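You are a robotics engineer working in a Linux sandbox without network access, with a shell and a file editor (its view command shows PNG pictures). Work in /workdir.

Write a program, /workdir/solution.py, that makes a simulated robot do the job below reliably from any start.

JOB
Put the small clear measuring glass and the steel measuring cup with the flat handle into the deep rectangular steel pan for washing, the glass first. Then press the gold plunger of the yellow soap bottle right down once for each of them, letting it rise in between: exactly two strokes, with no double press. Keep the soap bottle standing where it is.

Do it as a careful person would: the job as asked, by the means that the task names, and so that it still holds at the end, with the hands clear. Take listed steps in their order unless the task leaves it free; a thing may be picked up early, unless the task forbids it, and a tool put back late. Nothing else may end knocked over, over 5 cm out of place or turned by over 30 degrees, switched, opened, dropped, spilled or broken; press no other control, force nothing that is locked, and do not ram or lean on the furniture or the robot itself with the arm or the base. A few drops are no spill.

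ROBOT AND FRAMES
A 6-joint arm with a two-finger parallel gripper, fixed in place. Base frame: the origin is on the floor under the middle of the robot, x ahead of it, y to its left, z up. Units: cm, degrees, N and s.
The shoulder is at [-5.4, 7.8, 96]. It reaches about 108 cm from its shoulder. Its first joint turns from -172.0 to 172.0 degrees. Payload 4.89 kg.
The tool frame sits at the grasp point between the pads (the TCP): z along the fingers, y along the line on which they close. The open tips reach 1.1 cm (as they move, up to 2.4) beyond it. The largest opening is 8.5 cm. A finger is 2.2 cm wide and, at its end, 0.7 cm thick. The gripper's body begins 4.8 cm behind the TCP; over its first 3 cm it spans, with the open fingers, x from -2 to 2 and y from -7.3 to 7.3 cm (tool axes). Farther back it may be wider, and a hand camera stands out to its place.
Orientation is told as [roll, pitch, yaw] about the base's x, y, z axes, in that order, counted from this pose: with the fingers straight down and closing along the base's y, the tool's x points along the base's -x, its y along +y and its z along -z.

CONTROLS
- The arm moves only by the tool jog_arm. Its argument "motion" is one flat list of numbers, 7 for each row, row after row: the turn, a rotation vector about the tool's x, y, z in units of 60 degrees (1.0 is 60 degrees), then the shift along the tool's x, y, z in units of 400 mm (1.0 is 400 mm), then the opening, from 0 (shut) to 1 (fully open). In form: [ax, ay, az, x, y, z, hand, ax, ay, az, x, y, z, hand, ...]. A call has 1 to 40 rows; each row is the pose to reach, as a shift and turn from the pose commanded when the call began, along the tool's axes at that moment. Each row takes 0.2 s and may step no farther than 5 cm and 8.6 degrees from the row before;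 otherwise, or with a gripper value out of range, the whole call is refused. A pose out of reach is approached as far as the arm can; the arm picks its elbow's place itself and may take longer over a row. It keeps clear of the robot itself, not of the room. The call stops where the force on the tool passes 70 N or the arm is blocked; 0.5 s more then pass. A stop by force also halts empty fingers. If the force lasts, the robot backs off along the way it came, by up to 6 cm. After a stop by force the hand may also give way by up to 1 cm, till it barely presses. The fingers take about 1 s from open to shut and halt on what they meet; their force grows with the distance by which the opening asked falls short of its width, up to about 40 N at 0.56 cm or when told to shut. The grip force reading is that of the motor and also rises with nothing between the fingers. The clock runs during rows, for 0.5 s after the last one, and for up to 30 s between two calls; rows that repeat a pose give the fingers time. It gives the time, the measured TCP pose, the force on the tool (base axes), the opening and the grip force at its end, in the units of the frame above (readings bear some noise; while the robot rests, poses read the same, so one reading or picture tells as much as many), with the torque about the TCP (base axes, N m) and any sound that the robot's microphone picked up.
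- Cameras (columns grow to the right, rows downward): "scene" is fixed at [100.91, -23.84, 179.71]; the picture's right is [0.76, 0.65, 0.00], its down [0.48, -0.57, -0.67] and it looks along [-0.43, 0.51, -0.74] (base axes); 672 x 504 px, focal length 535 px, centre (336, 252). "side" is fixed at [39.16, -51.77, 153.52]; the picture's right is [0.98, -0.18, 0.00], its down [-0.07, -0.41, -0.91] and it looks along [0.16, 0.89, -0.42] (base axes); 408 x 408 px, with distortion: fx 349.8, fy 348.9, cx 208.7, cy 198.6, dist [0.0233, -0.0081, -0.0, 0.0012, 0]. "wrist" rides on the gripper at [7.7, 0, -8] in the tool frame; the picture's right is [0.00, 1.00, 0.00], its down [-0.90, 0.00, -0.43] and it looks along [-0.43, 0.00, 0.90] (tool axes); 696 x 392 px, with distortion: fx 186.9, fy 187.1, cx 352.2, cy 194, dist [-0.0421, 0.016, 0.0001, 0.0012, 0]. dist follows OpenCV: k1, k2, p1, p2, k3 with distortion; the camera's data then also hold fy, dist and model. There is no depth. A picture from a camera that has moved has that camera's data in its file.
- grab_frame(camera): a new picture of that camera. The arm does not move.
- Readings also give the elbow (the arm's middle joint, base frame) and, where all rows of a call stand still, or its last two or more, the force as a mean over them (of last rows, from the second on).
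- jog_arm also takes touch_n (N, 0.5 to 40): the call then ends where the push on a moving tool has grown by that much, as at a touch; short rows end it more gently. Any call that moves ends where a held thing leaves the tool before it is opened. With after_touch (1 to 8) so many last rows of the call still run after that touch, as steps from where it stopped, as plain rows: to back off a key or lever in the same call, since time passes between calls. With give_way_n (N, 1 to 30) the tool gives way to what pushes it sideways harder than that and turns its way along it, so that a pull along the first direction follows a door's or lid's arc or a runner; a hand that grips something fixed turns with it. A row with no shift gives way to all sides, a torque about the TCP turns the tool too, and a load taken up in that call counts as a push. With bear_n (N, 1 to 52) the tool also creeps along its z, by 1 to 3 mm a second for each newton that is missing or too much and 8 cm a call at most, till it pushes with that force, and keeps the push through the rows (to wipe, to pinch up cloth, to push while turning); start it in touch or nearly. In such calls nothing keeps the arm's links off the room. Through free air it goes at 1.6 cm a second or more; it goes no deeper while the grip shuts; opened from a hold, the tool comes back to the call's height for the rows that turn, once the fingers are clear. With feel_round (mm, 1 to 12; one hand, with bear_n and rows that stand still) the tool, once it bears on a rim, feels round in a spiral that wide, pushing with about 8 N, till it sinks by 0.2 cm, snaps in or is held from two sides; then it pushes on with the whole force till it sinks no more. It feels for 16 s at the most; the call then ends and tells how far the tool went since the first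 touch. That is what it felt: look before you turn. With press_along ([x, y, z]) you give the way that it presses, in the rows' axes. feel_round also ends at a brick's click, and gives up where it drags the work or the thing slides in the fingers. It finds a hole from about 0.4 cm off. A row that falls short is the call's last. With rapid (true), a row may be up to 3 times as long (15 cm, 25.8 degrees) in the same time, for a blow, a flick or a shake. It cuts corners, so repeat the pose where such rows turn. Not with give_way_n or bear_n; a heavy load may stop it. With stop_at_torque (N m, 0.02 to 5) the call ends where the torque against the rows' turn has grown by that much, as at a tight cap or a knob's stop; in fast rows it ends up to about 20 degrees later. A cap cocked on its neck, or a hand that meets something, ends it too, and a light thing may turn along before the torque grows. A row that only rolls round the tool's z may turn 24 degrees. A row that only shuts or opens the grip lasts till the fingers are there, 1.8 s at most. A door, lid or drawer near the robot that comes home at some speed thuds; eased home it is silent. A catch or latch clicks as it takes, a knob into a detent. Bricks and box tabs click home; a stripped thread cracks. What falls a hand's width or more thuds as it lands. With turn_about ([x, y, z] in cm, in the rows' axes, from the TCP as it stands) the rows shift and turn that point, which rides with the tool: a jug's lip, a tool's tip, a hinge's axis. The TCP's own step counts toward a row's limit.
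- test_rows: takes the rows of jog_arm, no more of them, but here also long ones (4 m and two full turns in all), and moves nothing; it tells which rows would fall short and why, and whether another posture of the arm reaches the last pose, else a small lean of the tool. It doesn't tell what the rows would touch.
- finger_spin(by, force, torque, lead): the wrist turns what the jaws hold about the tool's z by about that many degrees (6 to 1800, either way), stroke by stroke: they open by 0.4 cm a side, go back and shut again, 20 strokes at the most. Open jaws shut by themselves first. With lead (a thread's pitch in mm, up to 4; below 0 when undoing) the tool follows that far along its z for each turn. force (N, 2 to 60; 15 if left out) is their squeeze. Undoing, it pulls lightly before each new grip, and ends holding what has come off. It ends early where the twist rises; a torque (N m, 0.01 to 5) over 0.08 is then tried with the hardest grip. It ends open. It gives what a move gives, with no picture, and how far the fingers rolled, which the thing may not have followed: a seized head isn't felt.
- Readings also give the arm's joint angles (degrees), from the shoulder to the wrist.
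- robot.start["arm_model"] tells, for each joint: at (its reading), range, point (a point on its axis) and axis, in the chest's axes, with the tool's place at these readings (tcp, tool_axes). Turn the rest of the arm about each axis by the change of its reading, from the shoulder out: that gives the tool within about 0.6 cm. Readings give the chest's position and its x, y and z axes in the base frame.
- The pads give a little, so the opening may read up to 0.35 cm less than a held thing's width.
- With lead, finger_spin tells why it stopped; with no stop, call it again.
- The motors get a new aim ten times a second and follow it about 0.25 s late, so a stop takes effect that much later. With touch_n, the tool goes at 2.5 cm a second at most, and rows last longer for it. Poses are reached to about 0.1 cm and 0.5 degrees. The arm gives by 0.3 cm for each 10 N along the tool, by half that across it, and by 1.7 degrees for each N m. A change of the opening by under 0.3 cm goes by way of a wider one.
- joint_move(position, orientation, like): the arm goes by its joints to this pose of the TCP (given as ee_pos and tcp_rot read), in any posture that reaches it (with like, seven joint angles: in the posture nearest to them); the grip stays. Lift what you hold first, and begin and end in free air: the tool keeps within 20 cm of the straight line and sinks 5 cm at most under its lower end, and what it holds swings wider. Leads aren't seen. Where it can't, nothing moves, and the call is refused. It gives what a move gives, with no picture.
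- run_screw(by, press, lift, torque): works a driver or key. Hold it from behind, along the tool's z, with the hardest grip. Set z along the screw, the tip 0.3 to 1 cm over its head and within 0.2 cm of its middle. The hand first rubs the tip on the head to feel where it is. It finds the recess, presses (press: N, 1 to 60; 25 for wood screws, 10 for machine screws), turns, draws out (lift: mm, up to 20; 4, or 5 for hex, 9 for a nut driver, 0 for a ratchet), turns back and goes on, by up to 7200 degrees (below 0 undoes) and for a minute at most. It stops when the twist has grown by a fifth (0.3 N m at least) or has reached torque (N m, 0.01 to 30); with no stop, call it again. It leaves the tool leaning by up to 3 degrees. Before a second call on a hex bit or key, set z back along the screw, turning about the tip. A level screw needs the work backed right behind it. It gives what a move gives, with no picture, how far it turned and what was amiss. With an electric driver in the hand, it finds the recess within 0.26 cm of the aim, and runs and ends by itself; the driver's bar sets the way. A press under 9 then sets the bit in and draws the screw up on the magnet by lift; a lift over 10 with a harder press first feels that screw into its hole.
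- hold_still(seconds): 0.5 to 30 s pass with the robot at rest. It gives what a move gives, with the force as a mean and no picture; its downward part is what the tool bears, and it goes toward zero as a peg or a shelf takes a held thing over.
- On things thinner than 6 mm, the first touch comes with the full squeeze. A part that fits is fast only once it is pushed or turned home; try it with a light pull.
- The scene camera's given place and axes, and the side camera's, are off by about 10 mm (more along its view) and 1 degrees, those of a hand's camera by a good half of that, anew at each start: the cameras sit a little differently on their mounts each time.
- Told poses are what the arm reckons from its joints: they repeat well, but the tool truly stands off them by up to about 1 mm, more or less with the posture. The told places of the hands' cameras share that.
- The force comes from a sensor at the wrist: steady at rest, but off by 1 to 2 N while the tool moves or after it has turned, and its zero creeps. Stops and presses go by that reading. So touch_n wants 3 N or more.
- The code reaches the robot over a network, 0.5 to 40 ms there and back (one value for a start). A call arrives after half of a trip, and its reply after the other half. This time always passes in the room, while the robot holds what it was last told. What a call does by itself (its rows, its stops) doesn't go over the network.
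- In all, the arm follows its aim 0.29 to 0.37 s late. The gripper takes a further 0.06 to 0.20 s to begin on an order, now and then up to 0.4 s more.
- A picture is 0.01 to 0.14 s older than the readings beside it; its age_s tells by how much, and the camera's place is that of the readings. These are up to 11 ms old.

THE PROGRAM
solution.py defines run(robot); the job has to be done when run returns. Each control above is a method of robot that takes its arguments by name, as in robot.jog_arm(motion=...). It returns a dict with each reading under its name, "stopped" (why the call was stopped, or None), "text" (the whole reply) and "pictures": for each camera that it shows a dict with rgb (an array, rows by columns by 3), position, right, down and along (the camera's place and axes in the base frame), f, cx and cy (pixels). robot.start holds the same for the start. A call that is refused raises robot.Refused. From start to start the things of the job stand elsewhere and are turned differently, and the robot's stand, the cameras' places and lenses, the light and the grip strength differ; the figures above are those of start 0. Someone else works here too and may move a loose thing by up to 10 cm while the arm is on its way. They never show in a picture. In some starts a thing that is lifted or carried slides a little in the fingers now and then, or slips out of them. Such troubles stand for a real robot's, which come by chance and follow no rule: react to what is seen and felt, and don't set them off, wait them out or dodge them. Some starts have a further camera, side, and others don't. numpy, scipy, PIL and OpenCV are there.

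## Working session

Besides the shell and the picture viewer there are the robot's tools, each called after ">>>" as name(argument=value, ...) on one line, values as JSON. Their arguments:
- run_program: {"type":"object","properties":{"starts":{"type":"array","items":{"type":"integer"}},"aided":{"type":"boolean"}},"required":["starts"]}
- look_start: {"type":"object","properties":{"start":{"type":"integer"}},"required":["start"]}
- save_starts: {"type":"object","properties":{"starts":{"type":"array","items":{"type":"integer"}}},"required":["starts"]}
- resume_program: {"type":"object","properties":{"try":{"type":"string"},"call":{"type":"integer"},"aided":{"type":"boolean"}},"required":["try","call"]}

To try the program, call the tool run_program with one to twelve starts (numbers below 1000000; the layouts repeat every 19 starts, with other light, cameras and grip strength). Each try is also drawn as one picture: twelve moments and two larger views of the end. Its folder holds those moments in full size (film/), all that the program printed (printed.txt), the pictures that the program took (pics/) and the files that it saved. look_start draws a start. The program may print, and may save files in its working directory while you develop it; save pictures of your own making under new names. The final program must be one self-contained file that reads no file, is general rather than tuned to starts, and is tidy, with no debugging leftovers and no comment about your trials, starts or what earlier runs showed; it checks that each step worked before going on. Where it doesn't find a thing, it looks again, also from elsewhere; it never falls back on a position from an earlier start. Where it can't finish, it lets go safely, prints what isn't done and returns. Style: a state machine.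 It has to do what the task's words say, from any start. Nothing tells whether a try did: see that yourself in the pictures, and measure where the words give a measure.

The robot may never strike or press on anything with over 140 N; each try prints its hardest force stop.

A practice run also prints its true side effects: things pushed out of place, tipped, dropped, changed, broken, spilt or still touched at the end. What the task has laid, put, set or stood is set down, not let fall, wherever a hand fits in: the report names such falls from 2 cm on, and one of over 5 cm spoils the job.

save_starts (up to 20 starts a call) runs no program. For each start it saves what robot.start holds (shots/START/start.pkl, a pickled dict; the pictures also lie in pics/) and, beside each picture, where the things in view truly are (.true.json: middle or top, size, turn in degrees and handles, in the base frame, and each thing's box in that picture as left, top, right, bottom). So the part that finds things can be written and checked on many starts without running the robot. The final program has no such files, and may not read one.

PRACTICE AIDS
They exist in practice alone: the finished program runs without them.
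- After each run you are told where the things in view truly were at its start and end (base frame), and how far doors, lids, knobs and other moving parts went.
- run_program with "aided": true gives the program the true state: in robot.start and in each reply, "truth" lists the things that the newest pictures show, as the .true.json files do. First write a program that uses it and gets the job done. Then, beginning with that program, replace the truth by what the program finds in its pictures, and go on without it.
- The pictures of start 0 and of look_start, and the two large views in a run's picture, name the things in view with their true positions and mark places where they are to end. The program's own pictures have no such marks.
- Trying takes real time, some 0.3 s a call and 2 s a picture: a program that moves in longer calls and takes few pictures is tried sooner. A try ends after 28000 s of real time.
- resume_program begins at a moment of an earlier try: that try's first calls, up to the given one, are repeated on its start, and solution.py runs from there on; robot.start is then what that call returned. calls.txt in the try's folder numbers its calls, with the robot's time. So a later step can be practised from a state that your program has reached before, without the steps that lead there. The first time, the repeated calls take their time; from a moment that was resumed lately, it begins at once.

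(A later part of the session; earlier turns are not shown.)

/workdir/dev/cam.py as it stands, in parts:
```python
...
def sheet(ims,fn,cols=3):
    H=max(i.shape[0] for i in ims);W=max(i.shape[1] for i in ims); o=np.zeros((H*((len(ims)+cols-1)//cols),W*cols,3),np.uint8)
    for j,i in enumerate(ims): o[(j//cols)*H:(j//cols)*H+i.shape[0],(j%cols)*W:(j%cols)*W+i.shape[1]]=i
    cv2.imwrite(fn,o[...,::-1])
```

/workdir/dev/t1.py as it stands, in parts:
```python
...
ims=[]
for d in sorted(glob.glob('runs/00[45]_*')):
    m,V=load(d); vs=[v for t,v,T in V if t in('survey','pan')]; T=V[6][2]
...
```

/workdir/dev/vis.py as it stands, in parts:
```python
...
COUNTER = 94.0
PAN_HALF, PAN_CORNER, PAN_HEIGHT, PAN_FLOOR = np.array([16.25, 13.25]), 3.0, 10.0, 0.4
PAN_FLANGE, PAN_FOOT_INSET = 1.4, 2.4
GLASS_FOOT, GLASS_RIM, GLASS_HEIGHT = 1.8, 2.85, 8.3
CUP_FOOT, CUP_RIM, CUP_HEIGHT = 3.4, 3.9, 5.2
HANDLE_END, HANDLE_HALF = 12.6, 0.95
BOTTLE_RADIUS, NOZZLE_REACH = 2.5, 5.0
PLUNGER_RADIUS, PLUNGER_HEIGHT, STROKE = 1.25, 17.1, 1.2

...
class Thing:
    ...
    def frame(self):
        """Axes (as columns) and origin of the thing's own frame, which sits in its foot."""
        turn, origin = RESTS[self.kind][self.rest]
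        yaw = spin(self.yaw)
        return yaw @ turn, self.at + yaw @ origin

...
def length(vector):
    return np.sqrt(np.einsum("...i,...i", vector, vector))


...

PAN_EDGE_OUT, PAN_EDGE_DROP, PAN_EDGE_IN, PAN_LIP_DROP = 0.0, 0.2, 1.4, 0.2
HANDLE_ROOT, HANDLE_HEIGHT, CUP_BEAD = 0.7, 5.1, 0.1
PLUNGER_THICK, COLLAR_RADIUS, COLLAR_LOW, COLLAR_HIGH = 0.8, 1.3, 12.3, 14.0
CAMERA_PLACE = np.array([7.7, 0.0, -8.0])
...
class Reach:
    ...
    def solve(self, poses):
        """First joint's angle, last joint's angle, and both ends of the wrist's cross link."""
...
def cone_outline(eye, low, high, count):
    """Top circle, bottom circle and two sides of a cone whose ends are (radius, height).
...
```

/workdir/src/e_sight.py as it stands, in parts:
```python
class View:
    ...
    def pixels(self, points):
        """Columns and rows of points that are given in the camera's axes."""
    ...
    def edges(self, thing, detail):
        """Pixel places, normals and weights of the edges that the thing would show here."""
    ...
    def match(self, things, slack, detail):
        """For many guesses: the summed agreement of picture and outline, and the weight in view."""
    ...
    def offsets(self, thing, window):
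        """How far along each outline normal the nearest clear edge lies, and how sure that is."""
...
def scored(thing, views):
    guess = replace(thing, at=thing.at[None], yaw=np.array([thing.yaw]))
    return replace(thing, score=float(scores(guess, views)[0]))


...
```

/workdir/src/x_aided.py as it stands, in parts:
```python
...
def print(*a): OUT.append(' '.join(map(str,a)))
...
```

View /workdir/start0/pics/000_scene.png

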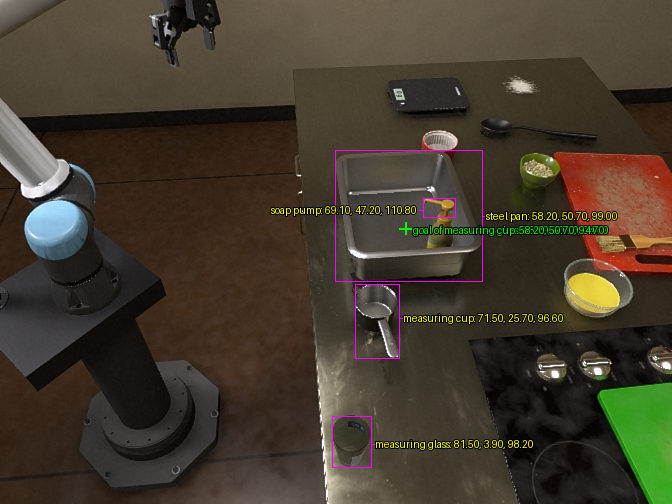

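View /workdir/pics/a.png

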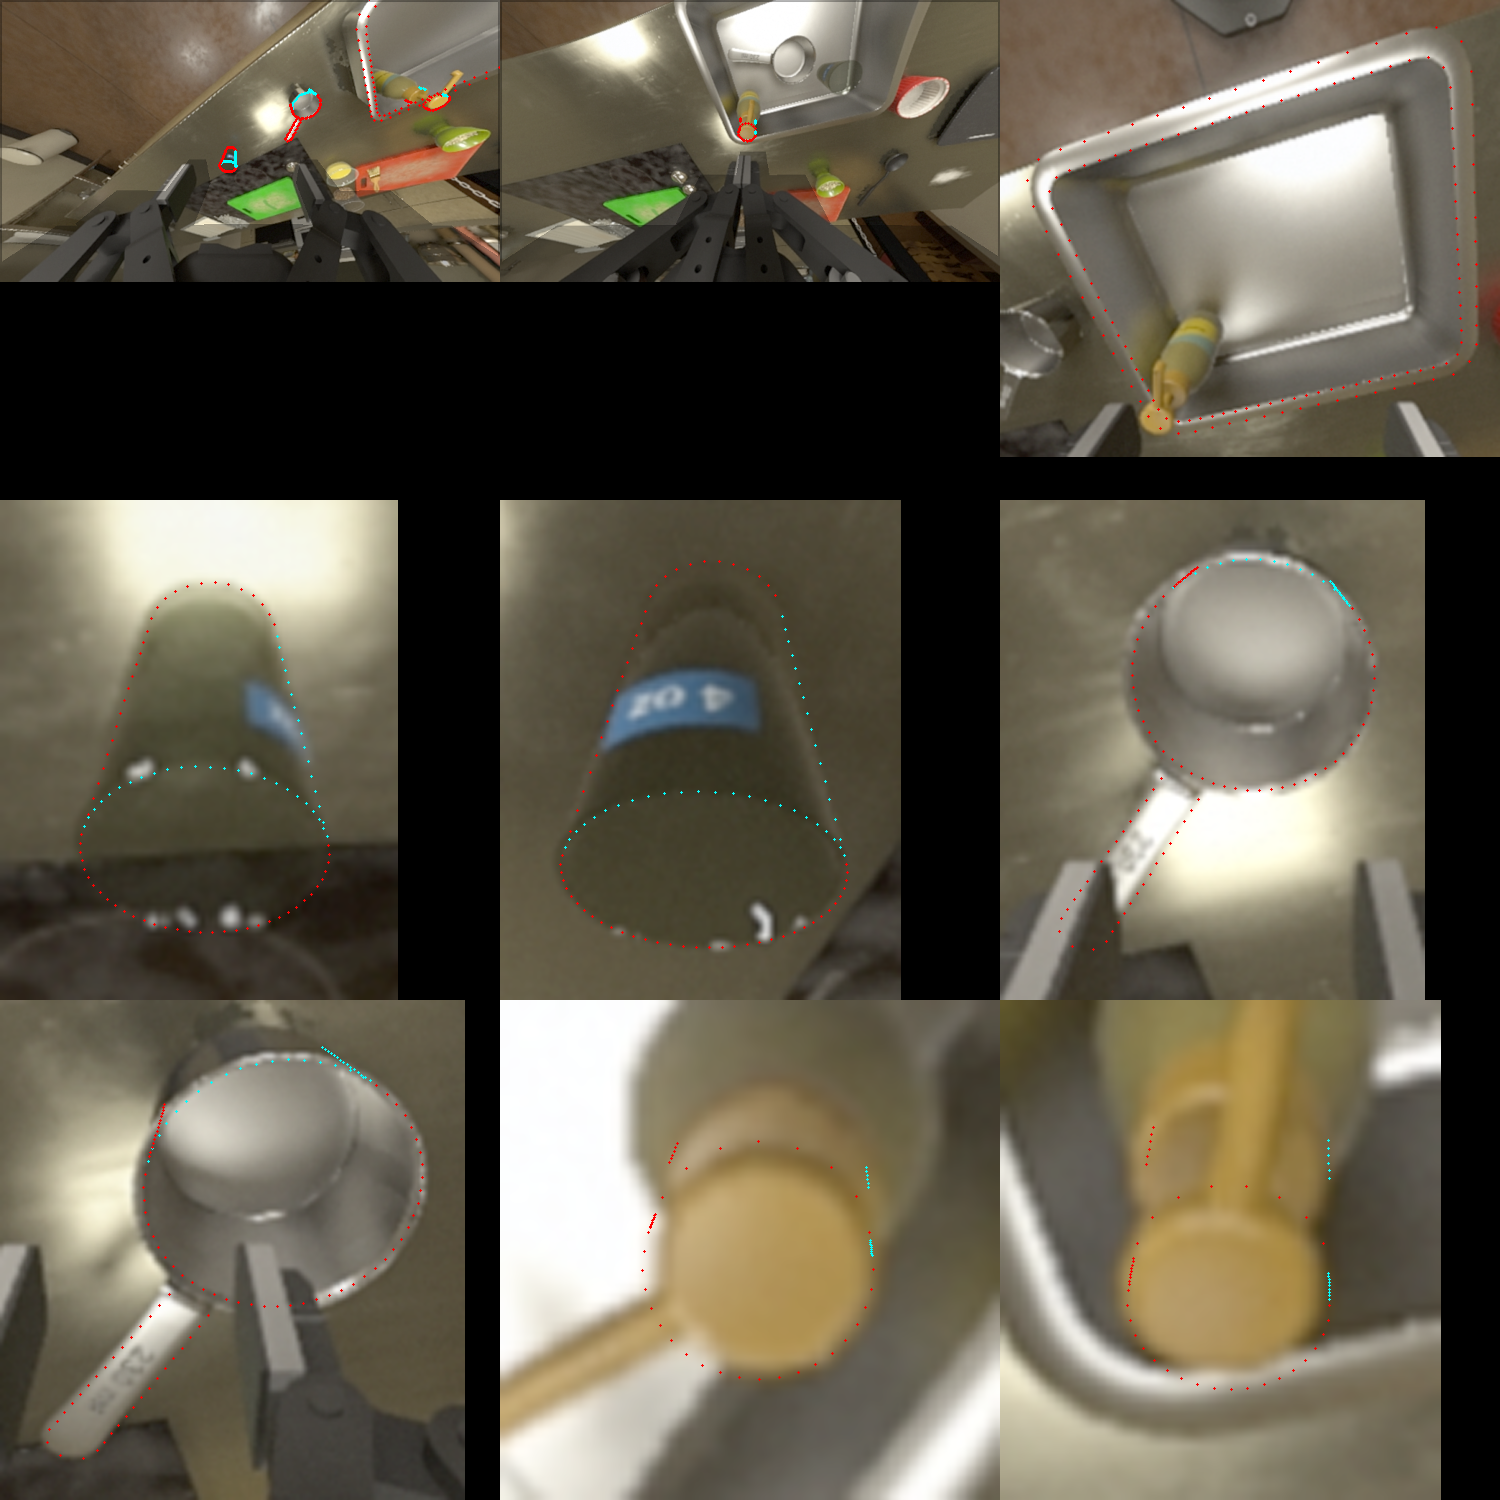

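```bash
cd /workdir && cat > dev/tune.py <<'EOF'
from data import *
import time
np.set_printoptions(suppress=True,precision=2)
def pairs(V):
    out=[]
    for tag,v,T in V:
        if tag in('survey','pan'): out+=[(v,T[k]) for k in ('pan','cup','glass','bottle') if k in T]
        elif tag in('glass1','glass2','glass3'): out+=[(v,T['glass'])]
        elif tag in('cup1','cup2','cup3') and T['cup'].score<3: out+=[(v,T['cup'])]
        elif tag in('pump1','pump2','pump3'): out+=[(v,T['bottle']),(v,T['pan'])]
    return out
def calib(P,m):
    for window in (5.,4.,3.,2.,2.,1.5,1.5):
        off,su=np.concatenate([v.offsets(t,window) for v,t in P],1)
        def dr(): return [np.concatenate(c) for c in zip(*[v.edges(t,3) for v,t in P])]
        p,n,_=dr(); J=[]
        for i in range(6):
            m[i]+=.02; J.append(((dr()[0]-p)*n).sum(1)/.02); m[i]-=.02
        J=np.array(J).T; st=np.zeros(6)
        for _ in range(4):
            w=.2*su/(1+((off-J@st)/(.6*window))**2)
            st=np.linalg.solve(J.T@(J*w[:,None])+np.eye(6)*4,J.T@(w*off)-4*m)
        m+=st
if __name__=='__main__':
  R=[]
  for d in sorted(glob.glob('runs/00[45]_*'))[::1]:
    m,V=load(d); P=pairs(V); calib(P,m); R.append((d,m,P)); print(d,m)
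    del V
  def tot(kind):
    a=b=0
    for d,m,P in R:
        for v,t in P:
            if t.kind==kind:
                g=replace(t,at=t.at[None],yaw=np.array([t.yaw])); x=v.match(g,0,3); a+=x[0][0]; b+=x[1][0]
    return a/b
  def res(kind):
    a=b=0
    for d,m,P in R:
        for v,t in P:
            if t.kind==kind:
                o,s=v.offsets(t,2.0); a+=(s*np.exp(-.5*(o/.8)**2)).sum(); b+=len(s)
    return a/b
  for kind,names in [('pan',['PAN_EDGE_OUT','PAN_EDGE_DROP','PAN_EDGE_IN','PAN_LIP_DROP','PAN_CORNER']),('cup',['CUP_RIM','CUP_HEIGHT','HANDLE_ROOT','HANDLE_HEIGHT','HANDLE_HALF','HANDLE_END','CUP_FOOT']),('glass',['GLASS_RIM','GLASS_FOOT','GLASS_HEIGHT']),('bottle',['PLUNGER_RADIUS','PLUNGER_HEIGHT','PLUNGER_THICK','COLLAR_RADIUS'])]:
    for n in names:
        x0=getattr(S,n); o=[]
        for dx in (-.4,-.3,-.2,-.1,0,.1,.2,.3,.4):
            setattr(S,n,x0+dx); o.append((tot(kind),res(kind)))
        setattr(S,n,x0); o=np.array(o); print(n,x0,np.round(o[:,0]*100).astype(int),np.round(o[:,1]*1000).astype(int))
EOF
timeout 550 python3 dev/tune.py
```

```text
runs/004_start0 [-0.03 -0.6  -0.45  0.43 -0.26  0.46]
runs/004_start3 [ 0.86  0.15  0.02  0.46 -0.08  0.  ]
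runs/004_start7 [-0.    0.08 -0.24  0.6   0.52  0.26]
runs/005_start20 [-0.35  0.42 -1.78  0.33 -0.03 -0.03]
runs/005_start21 [-0.15  0.18 -0.69 -0.17  0.28  0.25]
runs/005_start22 [ 0.48  0.2   0.36  0.3  -0.4   0.1 ]
runs/005_start23 [-0.04 -0.12  0.09 -0.07 -0.57  0.14]
runs/005_start24 [ 0.14  0.13  0.23  0.56  0.15 -0.32]
runs/005_start25 [ 0.28 -0.34 -0.18  0.04  0.1   0.16]
runs/005_start26 [ 0.42  0.45 -0.89 -0.13  0.06  0.46]
runs/005_start27 [ 0.18  0.    0.46  0.01 -0.53  0.12]
runs/005_start28 [-0.38  0.22  0.35  0.08  0.02  0.28]
runs/005_start29 [-0.06 -0.68 -0.43  0.01  0.53 -0.14]
PAN_EDGE_OUT 0.0 [58 64 70 74 76 76 74 71 69] [235 258 300 347 358 327 285 257 245]
PAN_EDGE_DROP 0.2 [68 71 74 75 76 76 76 75 73] [288 310 333 352 358 346 325 303 287]
PAN_EDGE_IN 1.4 [70 71 72 75 76 75 72 65 57] [285 282 288 317 358 366 320 262 221]
PAN_LIP_DROP 0.2 [73 74 75 76 76 76 74 73 71] [299 312 329 348 358 356 349 338 322]
PAN_CORNER 3.0 [75 75 76 76 76 76 76 76 76] [347 349 352 355 358 361 365 366 368]
CUP_RIM 3.9 [36 42 48 54 58 61 63 63 61] [202 223 247 270 297 316 316 305 278]
CUP_HEIGHT 5.2 [58 59 59 58 58 58 58 58 59] [300 305 305 303 297 292 288 290 291]
HANDLE_ROOT 0.7 [55 56 57 57 58 59 59 58 57] [274 278 283 289 297 303 302 293 283]
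HANDLE_HEIGHT 5.1 [58 58 59 59 58 57 56 55 53] [294 300 303 303 297 288 278 268 259]
HANDLE_HALF 0.95 [54 55 56 57 58 58 58 57 56] [267 271 276 286 297 302 297 285 274]
HANDLE_END 12.6 [58 58 58 58 58 58 58 57 57] [297 297 297 298 297 296 293 290 288]
CUP_FOOT 3.4 [57 57 58 58 58 58 58 58 58] [291 292 293 295 297 298 298 296 293]
GLASS_RIM 2.85 [30 36 39 38 32 26 19 12  6] [128 147 170 192 196 158 103  72  57]
GLASS_FOOT 1.8 [45 42 38 35 32 30 28 27 26] [220 214 208 203 196 187 176 168 161]
GLASS_HEIGHT 8.3 [24 27 30 32 32 31 30 27 24] [134 149 165 183 196 195 178 157 139]
PLUNGER_RADIUS 1.25 [44 55 68 76 80 80 75 65 53] [ 35  44  69 105 140 142 110  77  55]
PLUNGER_HEIGHT 17.1 [74 77 78 80 80 80 78 75 71] [ 93 101 114 128 140 142 134 121 105]
PLUNGER_THICK 0.8 [79 79 80 80 80 80 80 79 79] [139 140 140 140 140 139 138 137 135]
COLLAR_RADIUS 1.3 [73 74 77 79 80 81 81 81 80] [122 122 125 131 140 145 144 137 130]
```

```bash
cd /workdir && cat > dev/t2.py <<'EOF'
from data import *
from tune import pairs,calib
ims=[]
def crop(v,t,size=170):
    p=v.edges(t,3)[0]; c=(p.min(0)+p.max(0))/2; r=(p.max(0)-p.min(0)).max()*.75
    M=np.array([[size/2/r,0,size/2-c[0]*size/2/r],[0,size/2/r,size/2-c[1]*size/2/r]],np.float32)
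    im=cv2.warpAffine(v.rgb,M,(size,size),flags=cv2.INTER_CUBIC)
    k=110/max(np.median(im),10); im=np.clip(im*k,0,255).astype(np.uint8)
    cv2.putText(im,f"{2*r/1.5:.0f}px {scored(t,[v]).score:.2f}",(2,12),0,.4,(255,255,0)); return im
for d in sorted(glob.glob('runs/005_*')):
    m,V=load(d); calib(pairs(V),m)
    row=[crop(v,T['glass']) for t,v,T in V if t=='survey']
    D={t:(v,T) for t,v,T in V}
    row+=[crop(D[t][0],D[t][1]['glass']) for t in('glass1','glass2','glass3','glass9','glassA') if t in D]
    row+=[row[0]*0]*(9-len(row)); ims+=row
sheet(ims,'pics/a.png',9)
EOF
python3 dev/t2.py
```

```text
(no output)
```

View /workdir/pics/a.png

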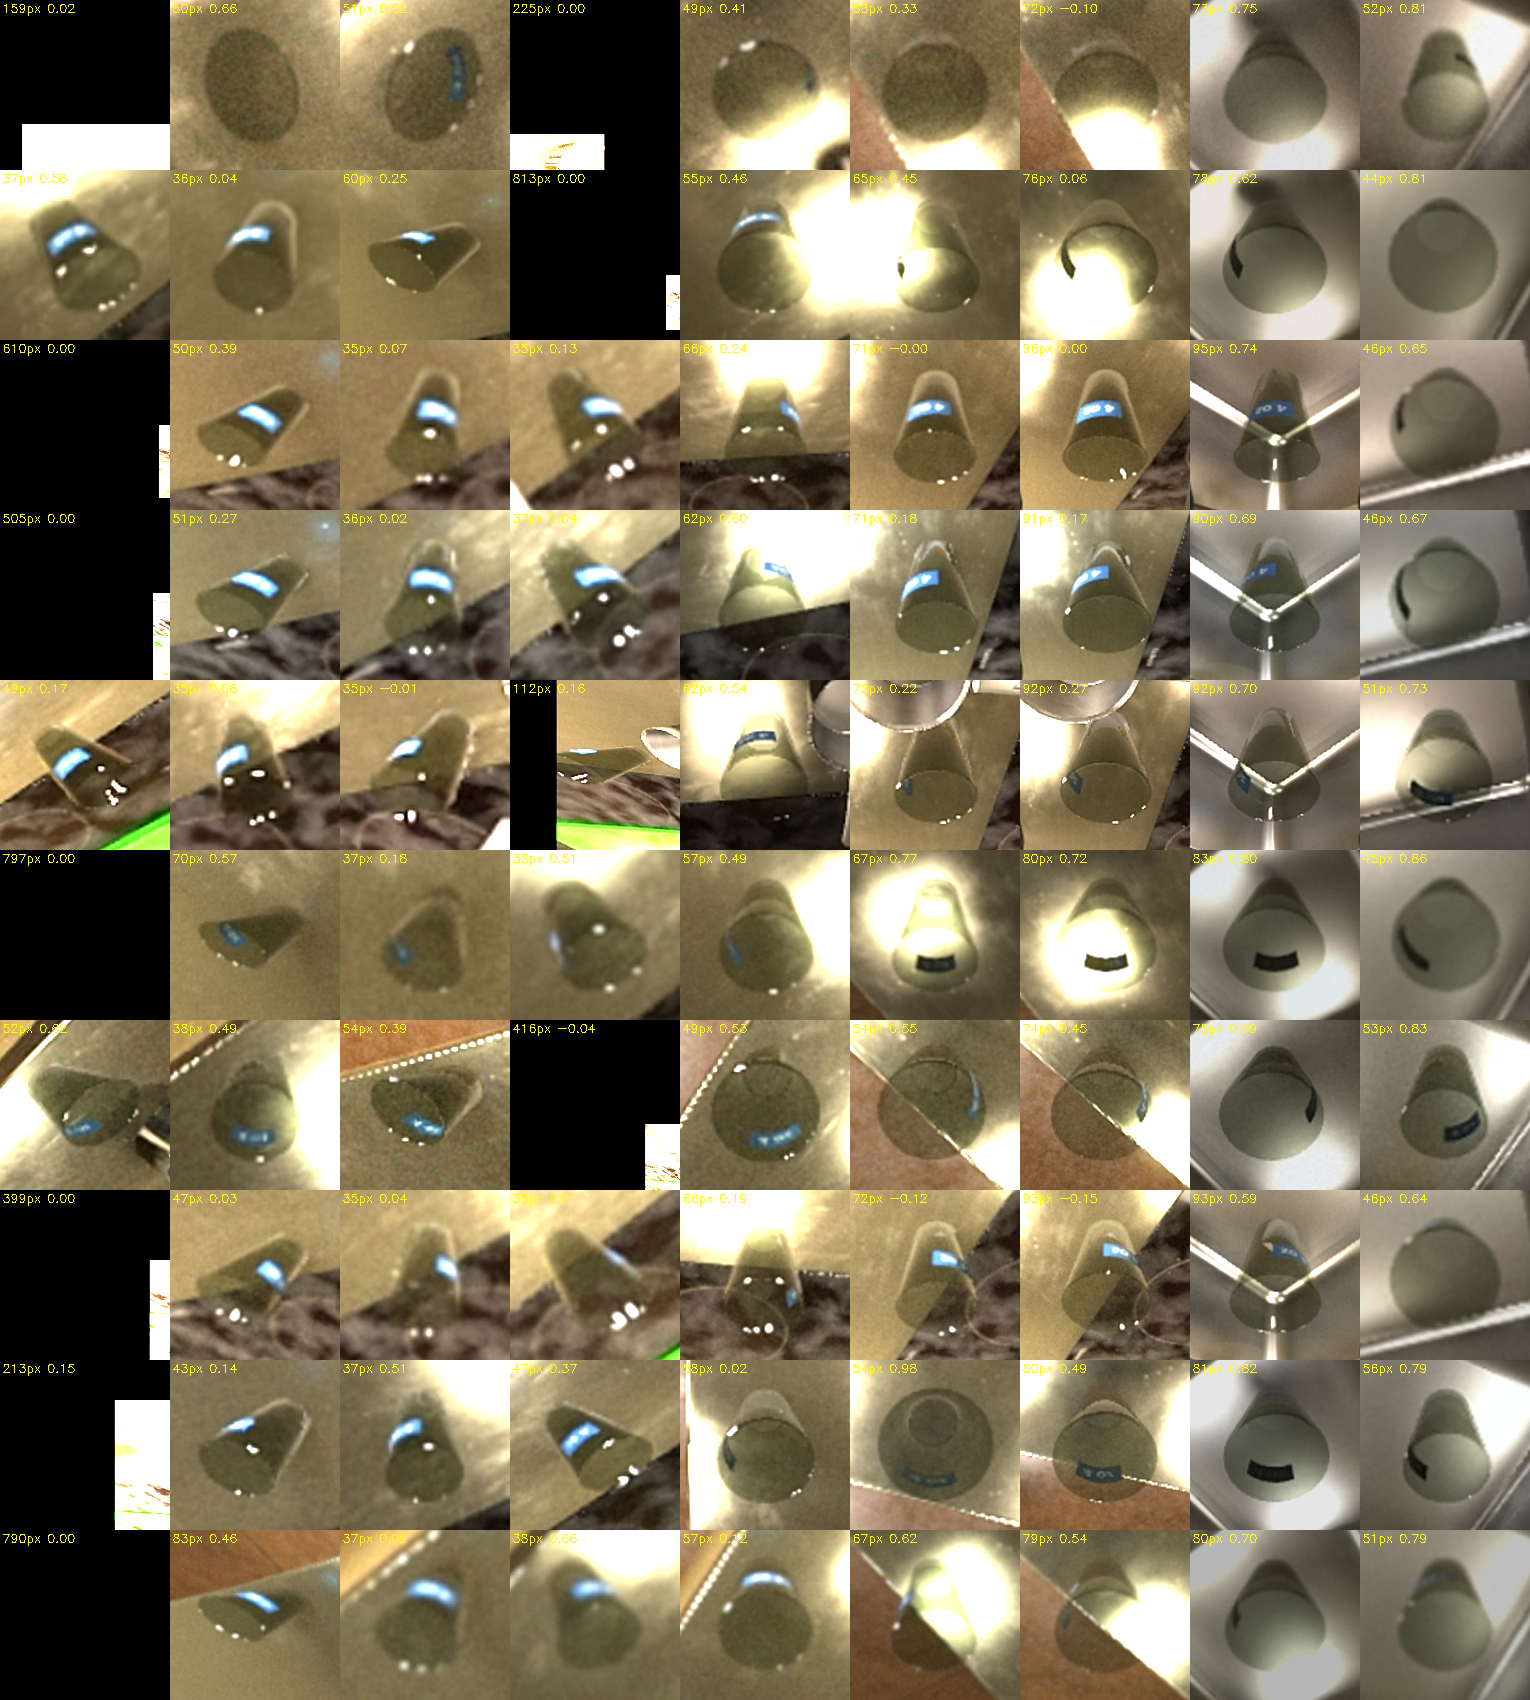

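```bash
cd /workdir && cat > dev/t3.py <<'EOF'
from data import *
from tune import pairs,calib
np.set_printoptions(suppress=True,precision=2,linewidth=200)
def fields(v):
    r,g,b=np.moveaxis(v.rgb.astype(np.float32),-1,0); tot=r+g+b; F={}
    for n,im,sg,faint in [('shade',-np.log(tot+30),1.,.012),('green',(g-r)/(tot+30),1.5,.001),('blue',(b-r)/(tot+30),1.,.015)]:
        im=cv2.GaussianBlur(im,(0,0),sg); G=np.dstack([cv2.Sobel(im,cv2.CV_32F,*o,scale=1/8) for o in((1,0),(0,1))])
        F[n]=G/np.hypot(length(G),faint)[...,None]*v.free[...,None]
    return F
def agree(v,F,t,rows):
    axes,origin=t.frame(); eye=((v.eye-origin)@axes).astype(np.float32); rows=rows(eye)
    turn=(v.axes@axes).T.astype(np.float32); pts=(rows[:,:3]-eye)@turn
    n=np.cross(rows[:,3:6]@turn,pts)[:,:2]; n/=length(n)[:,None]+1e-6; p=v.pixels(pts)[None]
    w=rows[:,6]*(pts[:,2]>3); fr=cv2.remap(v.free,p,None,1)[0]; o=[]
    for k in F:
        G=cv2.remap(F[k],p,None,1)[0]; a=(G*n).sum(1); o.append((a*w).sum())
        if k=='shade': o.append(((2*a*a-(G*G).sum(1))*abs(w)).sum())
    return np.r_[o,(fr*abs(w)).sum()]
def rad(h): return 1.8+(2.85-1.8)*h/8.3
def part(i,sel=None,dr=0,lo=0,hi=8.3):
    def f(eye):
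        x=cone_outline(eye,(rad(lo)+dr,lo),(rad(hi)+dr,hi),60)[i].copy()
        if sel: x[:,6]*=(x[:,6]*sel>0)
        return x
    return f
parts={}
for dr in(-.4,-.3,-.2,-.1,0,.1):
    parts[f'rimsil {dr}']=part(0,1,dr)
for dr in(-.4,-.3,-.2,-.1,0,.1): parts[f'riminner {dr}']=part(0,-1,dr)
for dr in(-.5,-.4,-.3,-.2,-.1,0,.1): parts[f'sides {dr}']=part(2,None,dr)
for dr in(-.2,-.1,0,.1): parts[f'foot {dr}']=part(1,None,dr)
for lo in(.6,.9,1.2,1.5,1.8): parts[f'floor {lo}']=part(1,None,-.25,lo)
for h in np.arange(3.4,7,.3): parts[f'label {h:.1f}']=part(0,-1,0,0,h)
A={g:{k:0 for k in parts} for g in('far','near','pan')}
for d in sorted(glob.glob('runs/00[45]_*')):
    m,V=load(d); calib(pairs(V),m)
    for tag,v,T in V:
        g={'survey':'far','glass1':'near','glass2':'near','glass3':'near','glassA':'pan'}.get(tag)
        if not g: continue
        F=fields(v)
        for k in parts: A[g][k]=A[g][k]+agree(v,F,T['glass'],parts[k])
print('signed, unsigned, green, blue')
for k in parts: print(f'{k:14s}',*[np.round(100*A[g][k][:4]/A[g][k][4]).astype(int) for g in A])
EOF
python3 dev/t3.py
```

```text
signed, unsigned, green, blue
rimsil -0.4    [ 57  34  49 -11] [26 13 30  0] [28 16 50 -7]
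rimsil -0.3    [ 62  42  53 -13] [41 23 40 -3] [ 58  35  58 -14]
rimsil -0.2    [ 65  48  57 -15] [56 38 49 -9] [ 79  59  65 -22]
rimsil -0.1    [ 63  49  60 -16] [ 68  51  55 -15] [ 86  73  70 -28]
rimsil 0       [ 59  47  61 -15] [ 70  59  58 -18] [ 85  79  71 -28]
rimsil 0.1     [ 53  44  60 -12] [ 64  55  57 -14] [ 78  73  70 -23]
riminner -0.4  [-12  29  -4   5] [-3 13 -3  5] [48 28 -2 -6]
riminner -0.3  [-10  31  -6   4] [13 26 -5  0] [ 48  51 -11 -10]
riminner -0.2  [-10  32  -8   3] [ 17  37 -12  -5] [ 38  61 -22 -10]
riminner -0.1  [-12  31 -10   4] [  2  40 -18  -3] [ 22  59 -32  -5]
riminner 0     [-14  30 -12   4] [-23  47 -21   6] [ -1  53 -40   5]
riminner 0.1   [-16  28 -13   5] [-37  46 -22  12] [-27  54 -43  15]
sides -0.5     [67 54 31 -8] [29 27 11 -7] [-15  17  50   1]
sides -0.4     [69 57 33 -8] [ 36  35   9 -10] [14 15 54 -7]
sides -0.3     [67 58 36 -7] [ 42  41  11 -12] [ 57  33  55 -20]
sides -0.2     [60 55 42 -2] [ 41  44  18 -11] [ 86  70  54 -33]
sides -0.1     [46 52 48  5] [30 50 27 -5] [ 96  90  51 -42]
sides 0        [31 50 52 12] [16 55 37  3] [ 98  95  49 -44]
sides 0.1      [17 47 54 17] [ 7 56 42  8] [ 98  95  46 -39]
foot -0.2      [46 52 30 -1] [ 4 47 17 -3] [ 99  96  67 -37]
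foot -0.1      [37 50 31  2] [ 1 57 13 -3] [ 99  97  64 -39]
foot 0         [31 46 31  4] [ 3 61 10 -3] [ 99  96  58 -38]
foot 0.1       [27 42 28  4] [ 6 58  6 -6] [ 98  95  53 -32]
floor 0.6      [ 72  61  22 -13] [35 34 26 -4] [ 96  91  72 -29]
floor 0.9      [ 78  64  16 -17] [38 36 26 -3] [ 94  87  73 -25]
floor 1.2      [ 78  59  15 -16] [37 35 25  0] [ 92  82  73 -22]
floor 1.5      [ 75  53  16 -14] [32 32 23  2] [ 89  75  71 -19]
floor 1.8      [ 72  47  18 -11] [26 31 21  3] [ 85  64  69 -17]
label 3.4      [-46  28 -48 -16] [-15  40 -22  -6] [-82  62 -60  24]
label 3.7      [-35  24 -53 -24] [-16  39 -27  -9] [-77  59 -57  24]
label 4.0      [-22  29 -56 -29] [-16  37 -34 -15] [-74  60 -55  24]
label 4.3      [-11  39 -56 -32] [-10  33 -37 -21] [-72  61 -51  26]
label 4.6      [ -7  44 -55 -32] [  0  41 -36 -22] [-72  60 -48  28]
label 4.9      [ -8  42 -52 -29] [ -1  42 -35 -20] [-72  58 -45  30]
label 5.2      [-13  32 -47 -23] [ -6  37 -31 -11] [-72  54 -43  32]
label 5.5      [-27  18 -38 -13] [-14  30 -23  -2] [-72  51 -42  34]
label 5.8      [-48  17 -25  -2] [-28  30 -17   2] [-73  50 -43  34]
label 6.1      [-63  31  -7  12] [-40  40  -7  10] [-72  51 -46  34]
label 6.4      [-71  44   7  27] [-49  48   6  24] [-69  51 -49  33]
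label 6.7      [-73  51  12  34] [-56  50   7  29] [-65  47 -51  31]
```

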